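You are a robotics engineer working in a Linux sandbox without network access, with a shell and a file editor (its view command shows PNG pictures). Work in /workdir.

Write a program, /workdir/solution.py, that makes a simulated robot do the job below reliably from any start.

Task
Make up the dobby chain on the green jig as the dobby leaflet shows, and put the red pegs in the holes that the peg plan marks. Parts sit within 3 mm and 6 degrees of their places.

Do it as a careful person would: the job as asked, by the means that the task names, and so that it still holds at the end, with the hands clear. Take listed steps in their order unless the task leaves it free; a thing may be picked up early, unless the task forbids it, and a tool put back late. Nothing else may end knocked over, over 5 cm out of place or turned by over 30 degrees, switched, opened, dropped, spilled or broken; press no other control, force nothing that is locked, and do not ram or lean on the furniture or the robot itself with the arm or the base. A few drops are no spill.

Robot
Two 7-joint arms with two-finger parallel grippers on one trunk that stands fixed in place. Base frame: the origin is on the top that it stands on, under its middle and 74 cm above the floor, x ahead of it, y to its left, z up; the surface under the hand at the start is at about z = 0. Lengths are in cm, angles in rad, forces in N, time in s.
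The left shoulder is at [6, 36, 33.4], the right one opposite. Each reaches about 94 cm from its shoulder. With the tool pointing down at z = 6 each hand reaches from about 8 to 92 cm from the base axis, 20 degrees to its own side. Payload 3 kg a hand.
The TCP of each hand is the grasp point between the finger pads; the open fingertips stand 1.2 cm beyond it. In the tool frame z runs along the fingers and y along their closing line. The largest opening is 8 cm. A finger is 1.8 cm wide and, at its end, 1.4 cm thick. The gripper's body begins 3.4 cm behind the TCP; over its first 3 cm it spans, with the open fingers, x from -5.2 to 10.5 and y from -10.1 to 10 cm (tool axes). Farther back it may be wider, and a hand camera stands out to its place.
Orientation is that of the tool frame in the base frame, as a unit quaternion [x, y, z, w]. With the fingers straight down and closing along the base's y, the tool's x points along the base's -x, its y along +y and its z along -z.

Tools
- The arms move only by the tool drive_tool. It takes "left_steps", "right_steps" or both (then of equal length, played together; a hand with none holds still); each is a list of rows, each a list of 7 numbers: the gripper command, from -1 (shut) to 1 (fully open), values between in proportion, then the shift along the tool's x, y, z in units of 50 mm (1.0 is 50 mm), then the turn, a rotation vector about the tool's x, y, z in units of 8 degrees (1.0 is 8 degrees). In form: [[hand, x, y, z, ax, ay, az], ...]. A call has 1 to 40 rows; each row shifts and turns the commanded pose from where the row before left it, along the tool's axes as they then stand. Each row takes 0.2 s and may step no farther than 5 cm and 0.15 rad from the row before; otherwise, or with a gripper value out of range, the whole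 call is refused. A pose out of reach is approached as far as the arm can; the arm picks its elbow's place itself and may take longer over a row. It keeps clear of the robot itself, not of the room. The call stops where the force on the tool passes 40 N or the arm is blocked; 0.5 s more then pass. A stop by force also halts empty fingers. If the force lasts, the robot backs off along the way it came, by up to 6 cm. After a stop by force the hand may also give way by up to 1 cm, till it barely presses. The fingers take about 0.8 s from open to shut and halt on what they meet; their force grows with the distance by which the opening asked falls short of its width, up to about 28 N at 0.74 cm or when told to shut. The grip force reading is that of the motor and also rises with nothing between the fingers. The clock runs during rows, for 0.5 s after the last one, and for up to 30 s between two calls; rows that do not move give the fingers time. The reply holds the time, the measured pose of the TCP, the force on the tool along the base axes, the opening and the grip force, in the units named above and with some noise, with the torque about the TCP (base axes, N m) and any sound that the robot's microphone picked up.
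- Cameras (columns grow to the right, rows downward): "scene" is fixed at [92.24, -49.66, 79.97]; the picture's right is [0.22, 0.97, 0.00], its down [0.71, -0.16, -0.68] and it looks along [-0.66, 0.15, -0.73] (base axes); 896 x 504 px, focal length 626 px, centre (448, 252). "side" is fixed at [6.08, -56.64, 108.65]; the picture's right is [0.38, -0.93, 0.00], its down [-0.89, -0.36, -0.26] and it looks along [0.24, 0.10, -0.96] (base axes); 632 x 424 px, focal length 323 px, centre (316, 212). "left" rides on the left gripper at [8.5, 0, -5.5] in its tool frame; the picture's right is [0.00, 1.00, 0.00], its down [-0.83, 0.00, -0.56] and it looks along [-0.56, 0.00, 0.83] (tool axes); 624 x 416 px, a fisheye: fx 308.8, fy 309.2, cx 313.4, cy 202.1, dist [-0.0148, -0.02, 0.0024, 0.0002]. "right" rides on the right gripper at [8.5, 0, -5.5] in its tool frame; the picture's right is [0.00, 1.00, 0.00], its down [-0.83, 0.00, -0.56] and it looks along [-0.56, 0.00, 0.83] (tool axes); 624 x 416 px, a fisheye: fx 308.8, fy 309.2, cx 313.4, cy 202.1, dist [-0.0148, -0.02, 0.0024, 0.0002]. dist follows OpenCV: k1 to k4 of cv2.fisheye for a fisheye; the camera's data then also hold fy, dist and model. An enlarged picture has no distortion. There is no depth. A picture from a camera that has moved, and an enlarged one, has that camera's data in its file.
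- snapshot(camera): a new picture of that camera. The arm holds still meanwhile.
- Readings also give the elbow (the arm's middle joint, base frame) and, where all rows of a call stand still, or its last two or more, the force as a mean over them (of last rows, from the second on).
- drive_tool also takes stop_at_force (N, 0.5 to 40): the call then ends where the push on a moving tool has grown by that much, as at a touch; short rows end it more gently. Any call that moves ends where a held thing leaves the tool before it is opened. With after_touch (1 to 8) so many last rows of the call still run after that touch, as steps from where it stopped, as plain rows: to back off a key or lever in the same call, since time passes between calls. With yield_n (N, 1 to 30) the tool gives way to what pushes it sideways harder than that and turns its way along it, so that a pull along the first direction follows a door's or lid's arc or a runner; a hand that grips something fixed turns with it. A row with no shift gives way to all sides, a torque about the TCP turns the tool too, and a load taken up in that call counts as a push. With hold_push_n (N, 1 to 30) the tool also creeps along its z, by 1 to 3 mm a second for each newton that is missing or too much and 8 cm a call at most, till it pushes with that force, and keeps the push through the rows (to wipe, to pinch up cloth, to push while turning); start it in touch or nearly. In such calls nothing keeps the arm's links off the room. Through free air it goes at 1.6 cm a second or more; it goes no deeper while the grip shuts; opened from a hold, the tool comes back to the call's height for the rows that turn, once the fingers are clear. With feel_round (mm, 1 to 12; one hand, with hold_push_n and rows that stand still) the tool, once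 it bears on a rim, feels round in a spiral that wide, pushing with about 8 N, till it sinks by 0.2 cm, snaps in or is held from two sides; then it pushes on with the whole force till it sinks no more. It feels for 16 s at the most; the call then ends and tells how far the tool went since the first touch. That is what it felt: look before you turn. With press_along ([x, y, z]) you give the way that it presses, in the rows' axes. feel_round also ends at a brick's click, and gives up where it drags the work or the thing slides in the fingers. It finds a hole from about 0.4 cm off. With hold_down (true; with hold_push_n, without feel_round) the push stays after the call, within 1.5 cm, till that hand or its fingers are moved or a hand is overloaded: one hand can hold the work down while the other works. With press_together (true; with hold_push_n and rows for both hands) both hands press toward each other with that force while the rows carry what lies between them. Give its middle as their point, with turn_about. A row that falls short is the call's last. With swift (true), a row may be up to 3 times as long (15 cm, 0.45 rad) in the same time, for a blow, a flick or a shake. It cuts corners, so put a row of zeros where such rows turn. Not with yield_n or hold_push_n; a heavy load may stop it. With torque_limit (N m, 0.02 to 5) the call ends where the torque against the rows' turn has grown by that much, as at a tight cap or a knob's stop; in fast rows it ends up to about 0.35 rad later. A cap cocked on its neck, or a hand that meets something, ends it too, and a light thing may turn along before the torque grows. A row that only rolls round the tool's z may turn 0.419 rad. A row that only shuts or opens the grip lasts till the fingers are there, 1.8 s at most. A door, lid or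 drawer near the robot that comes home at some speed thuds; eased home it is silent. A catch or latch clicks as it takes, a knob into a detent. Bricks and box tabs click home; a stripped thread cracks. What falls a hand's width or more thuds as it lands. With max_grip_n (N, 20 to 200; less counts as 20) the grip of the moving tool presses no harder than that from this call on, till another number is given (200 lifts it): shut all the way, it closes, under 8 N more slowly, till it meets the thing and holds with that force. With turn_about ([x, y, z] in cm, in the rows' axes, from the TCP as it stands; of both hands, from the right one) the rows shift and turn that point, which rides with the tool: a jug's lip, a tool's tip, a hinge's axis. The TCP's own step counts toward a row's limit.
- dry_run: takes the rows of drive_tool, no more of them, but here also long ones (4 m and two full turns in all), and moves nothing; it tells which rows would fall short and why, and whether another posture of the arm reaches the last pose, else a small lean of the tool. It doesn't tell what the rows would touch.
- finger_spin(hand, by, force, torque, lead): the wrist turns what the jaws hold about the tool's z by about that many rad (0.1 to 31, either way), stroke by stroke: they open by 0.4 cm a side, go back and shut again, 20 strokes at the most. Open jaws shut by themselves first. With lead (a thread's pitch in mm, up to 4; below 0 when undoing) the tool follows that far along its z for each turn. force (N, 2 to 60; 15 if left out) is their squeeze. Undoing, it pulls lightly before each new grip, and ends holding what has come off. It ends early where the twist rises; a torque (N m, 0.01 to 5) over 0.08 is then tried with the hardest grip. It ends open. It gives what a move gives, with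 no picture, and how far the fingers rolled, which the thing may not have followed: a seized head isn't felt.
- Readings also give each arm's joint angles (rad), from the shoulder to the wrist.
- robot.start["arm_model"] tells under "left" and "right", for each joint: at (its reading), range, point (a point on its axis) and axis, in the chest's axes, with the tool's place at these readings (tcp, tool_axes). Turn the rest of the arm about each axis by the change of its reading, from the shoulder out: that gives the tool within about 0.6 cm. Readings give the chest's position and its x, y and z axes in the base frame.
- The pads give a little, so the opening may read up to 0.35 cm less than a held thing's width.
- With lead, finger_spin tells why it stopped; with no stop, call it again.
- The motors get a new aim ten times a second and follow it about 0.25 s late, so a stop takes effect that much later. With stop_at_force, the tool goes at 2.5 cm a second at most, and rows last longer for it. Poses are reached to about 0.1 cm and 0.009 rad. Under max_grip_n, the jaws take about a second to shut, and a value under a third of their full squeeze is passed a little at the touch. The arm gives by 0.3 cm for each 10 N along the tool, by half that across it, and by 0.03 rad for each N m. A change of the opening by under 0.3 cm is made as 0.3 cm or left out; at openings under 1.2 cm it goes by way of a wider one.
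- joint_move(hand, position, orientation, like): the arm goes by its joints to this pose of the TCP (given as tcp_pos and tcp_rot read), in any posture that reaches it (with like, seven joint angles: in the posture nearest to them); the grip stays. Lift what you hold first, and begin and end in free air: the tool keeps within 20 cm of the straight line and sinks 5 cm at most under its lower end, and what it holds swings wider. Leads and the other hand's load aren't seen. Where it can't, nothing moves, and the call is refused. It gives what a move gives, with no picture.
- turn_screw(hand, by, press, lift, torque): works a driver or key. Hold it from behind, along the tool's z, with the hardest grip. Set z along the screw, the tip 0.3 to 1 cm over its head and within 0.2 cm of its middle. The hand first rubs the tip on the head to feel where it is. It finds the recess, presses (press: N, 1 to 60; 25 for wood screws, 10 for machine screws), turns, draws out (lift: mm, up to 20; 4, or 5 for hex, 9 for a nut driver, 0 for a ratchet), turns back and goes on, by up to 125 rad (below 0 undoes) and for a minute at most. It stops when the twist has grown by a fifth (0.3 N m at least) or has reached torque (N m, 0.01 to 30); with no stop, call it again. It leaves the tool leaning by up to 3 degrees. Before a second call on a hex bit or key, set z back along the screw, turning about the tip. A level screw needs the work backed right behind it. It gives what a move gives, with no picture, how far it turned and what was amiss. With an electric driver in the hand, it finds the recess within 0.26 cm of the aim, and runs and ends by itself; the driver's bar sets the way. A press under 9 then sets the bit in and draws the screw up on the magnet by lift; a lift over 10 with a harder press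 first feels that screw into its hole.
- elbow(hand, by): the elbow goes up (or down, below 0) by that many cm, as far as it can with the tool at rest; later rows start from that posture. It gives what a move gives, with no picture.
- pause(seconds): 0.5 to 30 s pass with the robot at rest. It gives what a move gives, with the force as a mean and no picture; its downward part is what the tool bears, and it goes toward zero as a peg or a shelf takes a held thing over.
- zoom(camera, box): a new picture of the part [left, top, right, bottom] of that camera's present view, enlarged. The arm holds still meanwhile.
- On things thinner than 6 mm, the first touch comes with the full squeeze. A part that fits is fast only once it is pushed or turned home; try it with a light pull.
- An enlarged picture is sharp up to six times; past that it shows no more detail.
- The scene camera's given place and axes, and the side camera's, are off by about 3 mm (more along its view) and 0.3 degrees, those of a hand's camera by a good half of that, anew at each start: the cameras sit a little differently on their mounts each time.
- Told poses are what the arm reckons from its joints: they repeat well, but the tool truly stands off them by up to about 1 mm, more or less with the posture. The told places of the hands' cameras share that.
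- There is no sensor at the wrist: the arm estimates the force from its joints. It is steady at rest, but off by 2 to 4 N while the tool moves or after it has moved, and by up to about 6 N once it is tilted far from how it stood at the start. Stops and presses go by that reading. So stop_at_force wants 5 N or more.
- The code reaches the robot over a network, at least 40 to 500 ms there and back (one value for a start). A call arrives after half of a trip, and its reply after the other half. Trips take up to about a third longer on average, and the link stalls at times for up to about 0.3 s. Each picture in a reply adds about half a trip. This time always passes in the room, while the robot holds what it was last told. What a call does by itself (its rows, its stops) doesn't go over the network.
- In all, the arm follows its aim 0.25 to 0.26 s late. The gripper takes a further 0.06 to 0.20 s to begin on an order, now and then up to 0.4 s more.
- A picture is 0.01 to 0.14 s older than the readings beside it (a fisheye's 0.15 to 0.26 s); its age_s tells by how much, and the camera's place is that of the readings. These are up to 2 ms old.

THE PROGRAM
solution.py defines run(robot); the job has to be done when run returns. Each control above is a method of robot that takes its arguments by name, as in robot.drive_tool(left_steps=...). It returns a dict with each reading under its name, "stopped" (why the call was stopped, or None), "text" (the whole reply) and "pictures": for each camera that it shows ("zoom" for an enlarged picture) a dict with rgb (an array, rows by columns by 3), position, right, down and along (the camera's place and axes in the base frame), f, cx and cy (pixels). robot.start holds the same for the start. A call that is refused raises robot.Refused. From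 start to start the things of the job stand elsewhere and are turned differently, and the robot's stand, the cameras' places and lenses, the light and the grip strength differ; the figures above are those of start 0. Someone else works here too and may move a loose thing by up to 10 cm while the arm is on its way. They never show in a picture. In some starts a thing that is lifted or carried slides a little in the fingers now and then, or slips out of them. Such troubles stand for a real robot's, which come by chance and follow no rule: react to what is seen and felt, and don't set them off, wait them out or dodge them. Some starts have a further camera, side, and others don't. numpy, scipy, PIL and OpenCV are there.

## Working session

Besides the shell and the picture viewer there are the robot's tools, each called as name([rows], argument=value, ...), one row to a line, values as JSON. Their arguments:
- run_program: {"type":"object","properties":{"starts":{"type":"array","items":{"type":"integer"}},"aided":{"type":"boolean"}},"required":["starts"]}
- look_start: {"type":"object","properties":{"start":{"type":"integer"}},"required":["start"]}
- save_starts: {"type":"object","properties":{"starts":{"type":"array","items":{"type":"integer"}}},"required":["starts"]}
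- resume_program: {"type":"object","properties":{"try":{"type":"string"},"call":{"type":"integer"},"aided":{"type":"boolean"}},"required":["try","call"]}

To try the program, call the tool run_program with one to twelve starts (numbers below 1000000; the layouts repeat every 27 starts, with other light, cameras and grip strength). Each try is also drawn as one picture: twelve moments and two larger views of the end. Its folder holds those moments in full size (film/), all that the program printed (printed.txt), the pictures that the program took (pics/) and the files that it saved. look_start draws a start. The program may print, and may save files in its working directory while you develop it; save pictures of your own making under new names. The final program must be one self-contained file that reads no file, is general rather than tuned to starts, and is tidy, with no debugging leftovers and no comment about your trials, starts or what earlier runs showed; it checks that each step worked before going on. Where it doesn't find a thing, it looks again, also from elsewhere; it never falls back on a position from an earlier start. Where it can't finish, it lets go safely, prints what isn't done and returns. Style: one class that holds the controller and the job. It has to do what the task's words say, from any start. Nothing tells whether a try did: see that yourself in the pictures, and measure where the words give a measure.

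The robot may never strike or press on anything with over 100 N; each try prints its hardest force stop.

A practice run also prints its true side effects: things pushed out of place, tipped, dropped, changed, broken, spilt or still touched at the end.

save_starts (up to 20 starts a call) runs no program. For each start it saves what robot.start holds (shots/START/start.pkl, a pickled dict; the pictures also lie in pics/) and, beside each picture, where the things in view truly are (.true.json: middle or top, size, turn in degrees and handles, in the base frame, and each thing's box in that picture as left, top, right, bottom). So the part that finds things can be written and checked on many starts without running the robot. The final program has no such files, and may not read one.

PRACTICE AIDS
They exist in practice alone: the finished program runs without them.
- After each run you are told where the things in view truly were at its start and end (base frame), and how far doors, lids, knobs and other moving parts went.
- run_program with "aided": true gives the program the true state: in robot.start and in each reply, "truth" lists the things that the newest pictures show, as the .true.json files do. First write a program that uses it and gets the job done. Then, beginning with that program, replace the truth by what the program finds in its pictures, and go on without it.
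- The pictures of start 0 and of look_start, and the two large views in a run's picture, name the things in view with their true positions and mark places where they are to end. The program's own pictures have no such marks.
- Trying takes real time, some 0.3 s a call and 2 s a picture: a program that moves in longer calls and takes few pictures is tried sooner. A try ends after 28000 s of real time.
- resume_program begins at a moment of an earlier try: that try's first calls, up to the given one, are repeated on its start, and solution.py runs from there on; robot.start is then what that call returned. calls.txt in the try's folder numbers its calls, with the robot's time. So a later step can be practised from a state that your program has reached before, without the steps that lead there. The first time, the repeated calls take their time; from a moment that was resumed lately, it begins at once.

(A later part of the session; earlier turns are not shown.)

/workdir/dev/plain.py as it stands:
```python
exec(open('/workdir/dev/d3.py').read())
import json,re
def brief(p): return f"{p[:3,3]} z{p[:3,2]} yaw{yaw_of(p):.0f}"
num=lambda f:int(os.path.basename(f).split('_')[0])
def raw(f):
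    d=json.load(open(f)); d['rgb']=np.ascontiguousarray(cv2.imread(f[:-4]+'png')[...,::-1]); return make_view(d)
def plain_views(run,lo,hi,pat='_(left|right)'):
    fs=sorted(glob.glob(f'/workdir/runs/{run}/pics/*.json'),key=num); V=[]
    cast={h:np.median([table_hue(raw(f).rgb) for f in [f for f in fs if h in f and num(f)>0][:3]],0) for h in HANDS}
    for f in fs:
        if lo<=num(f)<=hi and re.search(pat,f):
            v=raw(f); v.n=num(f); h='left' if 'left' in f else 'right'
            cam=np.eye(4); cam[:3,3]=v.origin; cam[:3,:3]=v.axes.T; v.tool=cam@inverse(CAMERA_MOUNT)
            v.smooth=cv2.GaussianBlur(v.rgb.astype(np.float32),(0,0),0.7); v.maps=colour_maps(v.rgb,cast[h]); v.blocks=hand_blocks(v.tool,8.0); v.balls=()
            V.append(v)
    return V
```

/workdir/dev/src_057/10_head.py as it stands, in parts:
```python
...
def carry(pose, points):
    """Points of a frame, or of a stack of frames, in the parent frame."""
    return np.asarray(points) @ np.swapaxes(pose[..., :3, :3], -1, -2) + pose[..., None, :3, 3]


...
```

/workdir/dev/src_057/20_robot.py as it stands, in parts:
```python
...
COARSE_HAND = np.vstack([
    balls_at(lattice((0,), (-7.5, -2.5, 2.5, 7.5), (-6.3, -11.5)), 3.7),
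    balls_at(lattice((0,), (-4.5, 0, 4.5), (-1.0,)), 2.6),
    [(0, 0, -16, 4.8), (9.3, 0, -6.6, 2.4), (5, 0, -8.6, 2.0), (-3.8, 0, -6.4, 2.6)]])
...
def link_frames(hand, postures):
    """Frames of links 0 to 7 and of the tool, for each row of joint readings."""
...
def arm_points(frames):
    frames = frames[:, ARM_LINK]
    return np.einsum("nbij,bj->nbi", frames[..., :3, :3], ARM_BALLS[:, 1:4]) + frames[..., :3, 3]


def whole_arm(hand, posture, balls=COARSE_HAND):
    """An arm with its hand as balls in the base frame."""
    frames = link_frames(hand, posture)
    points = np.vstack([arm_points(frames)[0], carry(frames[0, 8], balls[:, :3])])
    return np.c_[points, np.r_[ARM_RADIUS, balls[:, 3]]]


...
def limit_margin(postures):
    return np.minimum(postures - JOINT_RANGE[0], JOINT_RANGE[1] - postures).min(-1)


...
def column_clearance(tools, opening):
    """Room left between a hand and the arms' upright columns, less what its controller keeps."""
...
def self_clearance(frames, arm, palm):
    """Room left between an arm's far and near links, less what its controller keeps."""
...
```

```bash
cd /workdir && cp dev/plain_057.py solution.py; ls runs/058_start159/pics; tail -6 runs/058_start159/calls.txt
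```

```text
545_scene.json
545_scene.png
546_right.json
546_right.png
547_left.json
547_left.png
494 787.1 s zoom
495 788.5 s drive_tool
496 789.8 s drive_tool
497 789.9 s snapshot
498 790.1 s snapshot
499 790.3 s snapshot
```

```bash
cd /workdir && python3 - <<'EOF'
exec(open('/workdir/dev/plain.py').read())
q=np.array([-0.318,0.122,-0.037,2.827,-0.12,0.894,-0.047]); fr=link_frames('right',q); arm=arm_points(fr); palm=carry(fr[:,8],COARSE_HAND[:,:3])
print(self_clearance(fr,arm,palm),column_clearance(fr[:,8],5.2),limit_margin(q))
print(np.c_[whole_arm('right',q)[24:]])
I=[cv2.imread(f'/workdir/runs/058_start159/pics/{n}.png') for n in ('545_scene','546_right','547_left')]
M=np.zeros((504+416,1248,3),np.uint8); M[:504,:896]=I[0]; M[504:,:624]=I[1]; M[504:,624:]=I[2]; cv2.imwrite('/workdir/dev/v.png',M)
EOF
```

```text
[6.72] [6.09] 0.20900000000000007
[[ 27.85 -44.02  49.25   5.7 ]
 [ 29.26 -41.38  45.24   5.  ]
 [ 30.91 -37.78  41.2    3.8 ]
 [ 31.98 -36.6   37.23   3.5 ]
 [ 32.81 -36.4   33.29   3.8 ]
 [ 33.64 -37.8   27.43   5.  ]
 [ 32.94 -40.71  27.52   5.  ]
 [ 31.53 -46.54  27.68   4.8 ]
 [ 34.85 -47.42  24.77   5.  ]
 [ 40.78 -47.82  25.01   5.2 ]
 [ 37.62 -47.17  21.2    4.6 ]
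 [ 27.63 -52.75  10.96   3.7 ]
 [ 30.92 -53.44  14.93   3.7 ]
 [ 28.63 -47.85  10.98   3.7 ]
 [ 31.92 -48.54  14.94   3.7 ]
 [ 29.63 -42.95  10.99   3.7 ]
 [ 32.92 -43.64  14.96   3.7 ]
 [ 30.63 -38.05  11.01   3.7 ]
 [ 33.92 -38.74  14.97   3.7 ]
 [ 24.87 -49.12   6.93   2.6 ]
 [ 25.77 -44.71   6.94   2.6 ]
 [ 26.67 -40.3    6.96   2.6 ]
 [ 35.27 -46.68  18.38   4.8 ]
 [ 22.37 -44.04  17.23   2.4 ]
 [ 26.85 -44.95  15.97   2.  ]
 [ 32.03 -45.99   8.6    2.6 ]]
```

View /workdir/dev/v.png

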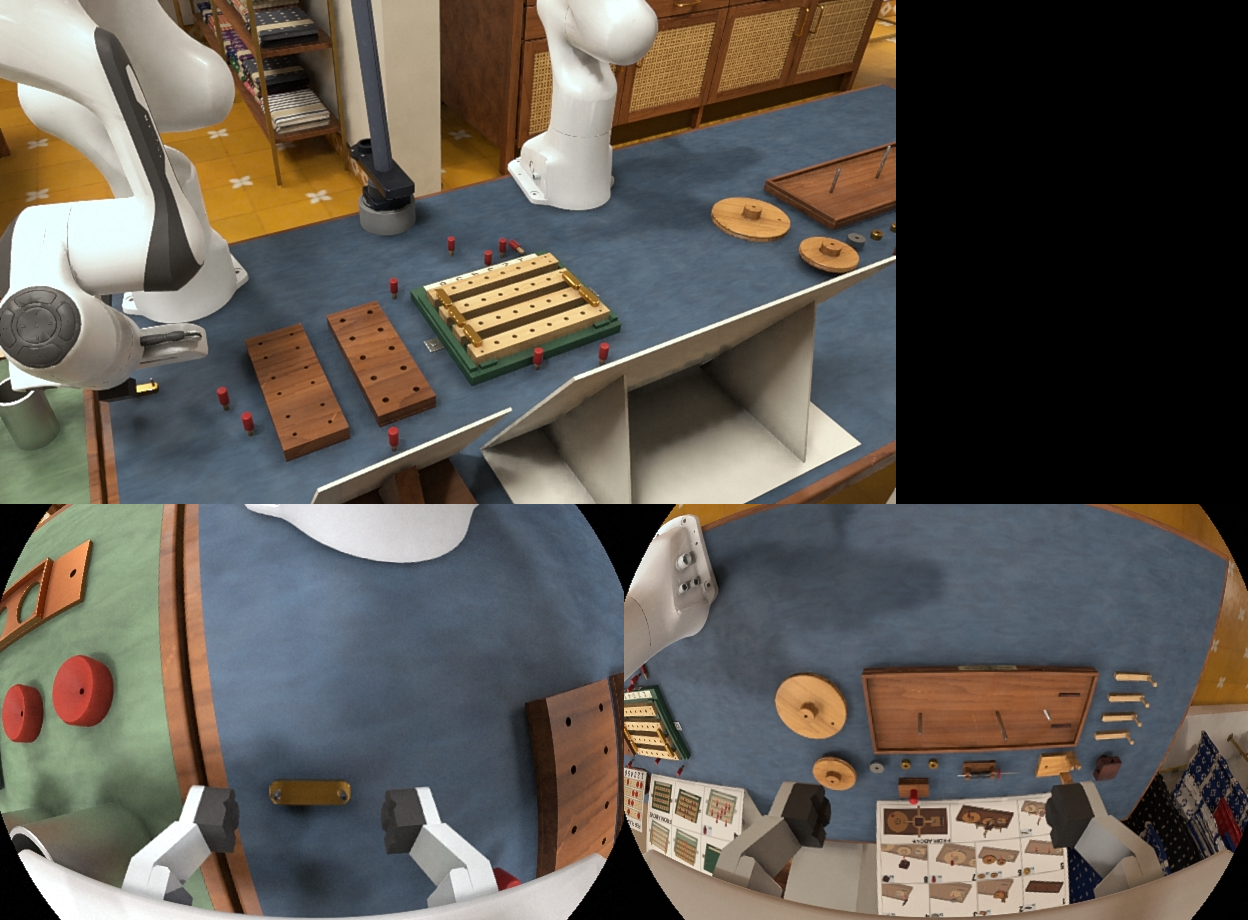

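```bash
cd /workdir; cmp solution.py dev/plain_057.py && echo same; wc -l solution.py; python3 -m py_compile solution.py && echo compiles; grep -nE "open\(|truth|imwrite|\.save|pickle|TODO|debug|start [0-9]" solution.py; grep -n "^class \|^def " solution.py
```

```text
same
2268 solution.py
compiles
21:def shift(x=0.0, y=0.0, z=0.0):
27:def turn(axis, degrees):
36:def inverse(pose):
40:def yaw_of(pose):
44:def carry(pose, points):
49:def unit(vectors):
53:def difference(start, goal):
59:def between(start, goal, count):
69:def lattice(*axes):
73:def box(pose, half, rounding=0.0):
77:def block(xs, ys, zs, rounding=0.0):
83:def moved(pose, boxes):
87:def box_distance(points, boxes, reach=np.inf):
105:def clearance(poses, balls, boxes):
110:def balls_at(points, radius):
180:def card_zone(first, last):
185:def neighbours(y):
191:def spread(opening, fixed, moving):
198:def finger_balls(opening):
202:def hand_balls(opening):
206:def hand_boxes(opening):
214:def about_z(angles):
222:def link_frames(hand, postures):
232:def arm_points(frames):
237:def whole_arm(hand, posture, balls=COARSE_HAND):
244:def ball_gap(points, radii, balls):
250:def limit_margin(postures):
254:def postures_for(hand, tool, samples=60):
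292:def follow(hand, postures, tool):
318:def column_clearance(tools, opening):
327:def self_clearance(frames, arm, palm):
340:def tightness(postures):
346:def awkwardness(postures):
356:def make_view(picture):
364:def bend(view, angle):
368:def project(view, points):
380:def hidden(origin, points, boxes=(), balls=()):
398:def camera_poses(point, distance, leans, sides, heading):
414:def hand_blocks(tool, opening):
422:def in_picture(view, pixels, border=3):
430:def visible(view, points, boxes=()):
436:def sample(image, pixels):
442:def ramp(value, low, high):
446:def hues(rgb):
452:def table_hue(rgb):
459:def colour_maps(rgb, cast):
484:def ring(radius, z, x=0.0, y=0.0, count=24):
489:def piece(colour, spacing, *corners, normal=None):
494:def link_rim(z, inset=0.0):
577:def body(*things):
582:def middle_of(kind, pose):
587:def lowest(kind, pose):
595:def grasp_table(kind, *families):
650:def chain_places(jig, marks):
663:def aligned(kind, pose, like):
669:def sits_in(place, pose):
676:def unmoved(part, pose):
686:def outline(view, pose, model, boxes):
719:def edges_near(view, points, normals, colours, reach):
750:def fit(views, pose, model, freedom, reaches, boxes=(), axes=np.eye(3)):
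794:def ground_height(points, supports):
804:def chart(views, xs, ys, cell, boxes=(), supports=()):
819:def sweep(grid, colour, height):
830:def patches(grid, image, size, rim, yaws, least, most, open_back=False):
852:def colour_share(views, kind, pose, boxes):
861:def pin_evidence(views, pose, boxes):
878:def match(views, kind, pose, freedom, reaches, boxes, axes=np.eye(3)):
890:def ranked_matches(views, kind, poses, freedom, boxes):
895:def leaning_matches(views, kind, seeds, boxes):
908:def toppled(views, kind, pose, boxes):
914:def held_part(view, tool, load):
938:def facing(views, pose, boxes):
944:def resting_poses(grid, kind, most, blank=()):
955:def distinct(kind, matches, most, least, cards):
970:def find_jig(views):
976:def find_cards(views, jig):
990:def find_racks(views, jig):
997:def read_marks(view, plan):
1006:def settled(kind, pose, supports):
1043:def laden(kind, grasp):
1049:def spare_room(tools, opening, boxes):
1055:def gaps_and_costs(tools, opening, boxes):
1061:def placings(kind, grasp, poses, boxes):
1071:def wriggled(grasp, wriggles):
1079:def purchase(grasp, tools):
1087:def takings(kind, grasp, pose, boxes, most):
1117:def clear_poses(kind, rests, jig, boxes):
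1134:def from_column(points):
1139:def roomier_slants(hover, rise, bulk, walls):
1147:def leeway(points, boxes):
1155:def spots_on(kind, pose, guided):
1165:def spots_behind(kind, pose, guided):
1179:def finger_strokes(kind, pose, boxes, on_top):
1193:def nudge_options(kind, pose, boxes, on_top):
1219:def rake_strokes(kind, pose, boxes, others):
1247:def reach_cost(hand, tool):
1254:def second_grasps(kind, held, grasp):
1268:def meeting_poses(giver, held, taken, spots):
1282:class DobbyChain:
2267:def run(robot):
```

```bash
cd /workdir; grep -n "def neighbours" -A 32 solution.py; grep -n "print(" solution.py; ls | head -30; ls -d */ | head
```

```text
185:def neighbours(y):
186-    """The space that other work may take up on both sides of a jig at this y."""
187-    return [block((36, 75), (-200, y - 65), (0, 28)), card_zone(y + 52, 200),
188-            block((-12, 75), (-200, y - 66), (0, 18)), block((-12, 75), (y + 62, 200), (0, 18))]
189-
190-
191-def spread(opening, fixed, moving):
192-    """The balls of a hand, given on one side and with the fingers shut, at an opening or at each of several."""
193-    balls = np.vstack([fixed, moving, moving * (1, -1, 1, 1)])
194-    sides = np.repeat((0, 0.5, -0.5), (len(fixed), len(moving), len(moving)))
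195-    return balls + np.multiply.outer(opening, np.outer(sides, (0, 1, 0, 0)))
196-
197-
198-def finger_balls(opening):
199-    return spread(opening, np.zeros((0, 4)), FINGER_BALLS)
200-
201-
202-def hand_balls(opening):
203-    return spread(opening, PALM_BALLS + (0, 0, 0, 0.3), FINGER_BALLS)
204-
205-
206-def hand_boxes(opening):
207-    """A hand as boxes in its tool frame, the fingers first."""
208-    fingers = [block((-0.9, 0.9), sorted((side * opening / 2, side * (opening / 2 + thick))), span)
209-               for side in (-1, 1) for thick, span in ((1.55, (-1.2, FINGER_TIP)), (2.7, (-3.4, -1.2)))]
210-    return fingers + [block((-2.2, 2.2), (-10.3, 10.3), (-12, -3.4)), block((-5.4, 0), (-1.8, 1.8), (-8.5, -4.3)),
211-                      block((2, 11.7), (-2.4, 2.4), (-11, -4.2), 1.5), block((-4.6, 4.6), (-9, 9), (-22, -10), 3)]
212-
213-
214-def about_z(angles):
215-    poses = np.tile(np.eye(4), (len(angles), 1, 1))
216-    poses[:, 0, 0] = poses[:, 1, 1] = np.cos(angles)
217-    poses[:, 1, 0] = np.sin(angles)
2247:                print(f"Setback: {trouble}.")
2258:                print(f"Setback while parking: {trouble}.")
2260:            print("Not done: the chain was not begun.")
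2262:            print("Not done, still to be placed:", ", ".join(f"{n} {kind}(s)" for kind, n in self.missing().items()))
2264:            print("The chain is made up and pegged.")
__pycache__
dev
pics
runs
shots
solution.py
src
start0
__pycache__/
dev/
pics/
runs/
shots/
src/
start0/
```

```bash
cd /workdir; for d in runs/*057*; do if [ -f $d/printed.txt ]; then echo "== $d"; cat $d/printed.txt; else for e in $d/*/; do echo "== $e"; cat $e/printed.txt; done; fi; done 2>&1 | cut -c1-200 | head -80
```

```text
== runs/044_start2057
The chain is made up and pegged.
calls 734 time 1091.8 cpu 169 stops [] feel_round:2 refused:2 no route:0 ] hand_over:0 ] push done:0 ] survey done:2
== runs/057_start157
Setback: a peg is no longer where it was seen.
The chain is made up and pegged.
== runs/057_start158
The chain is made up and pegged.
== runs/057_start159
Setback: the right hand closed on 0.0 cm instead of a link.
Setback: the right hand was stopped on its way.
Setback: the right hand was stopped on its way.
The chain is made up and pegged.
== runs/057_start163
Setback: the left arm was stopped on its way.
Setback: the right hand was stopped on its way.
The chain is made up and pegged.
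== runs/057_start164
The chain is made up and pegged.
== runs/057_start165
The chain is made up and pegged.
== runs/057_start166
Setback: the left hand was stopped on its way.
The chain is made up and pegged.
== runs/057_start171
Setback: the left hand was stopped on its way.
Setback: a link is no longer where it was seen.
The chain is made up and pegged.
== runs/057_start173
Setback: a lag slipped out of the right hand.
Setback: the right arm was stopped on its way.
Setback: a link is no longer where it was seen.
Setback: the left hand closed on 1.1 cm instead of a peg.
Setback: the left hand closed on 1.1 cm instead of a peg.
The chain is made up and pegged.
== runs/057_start178
The chain is made up and pegged.
== runs/057_start179
The chain is made up and pegged.
== runs/057_start180
The chain is made up and pegged.
```

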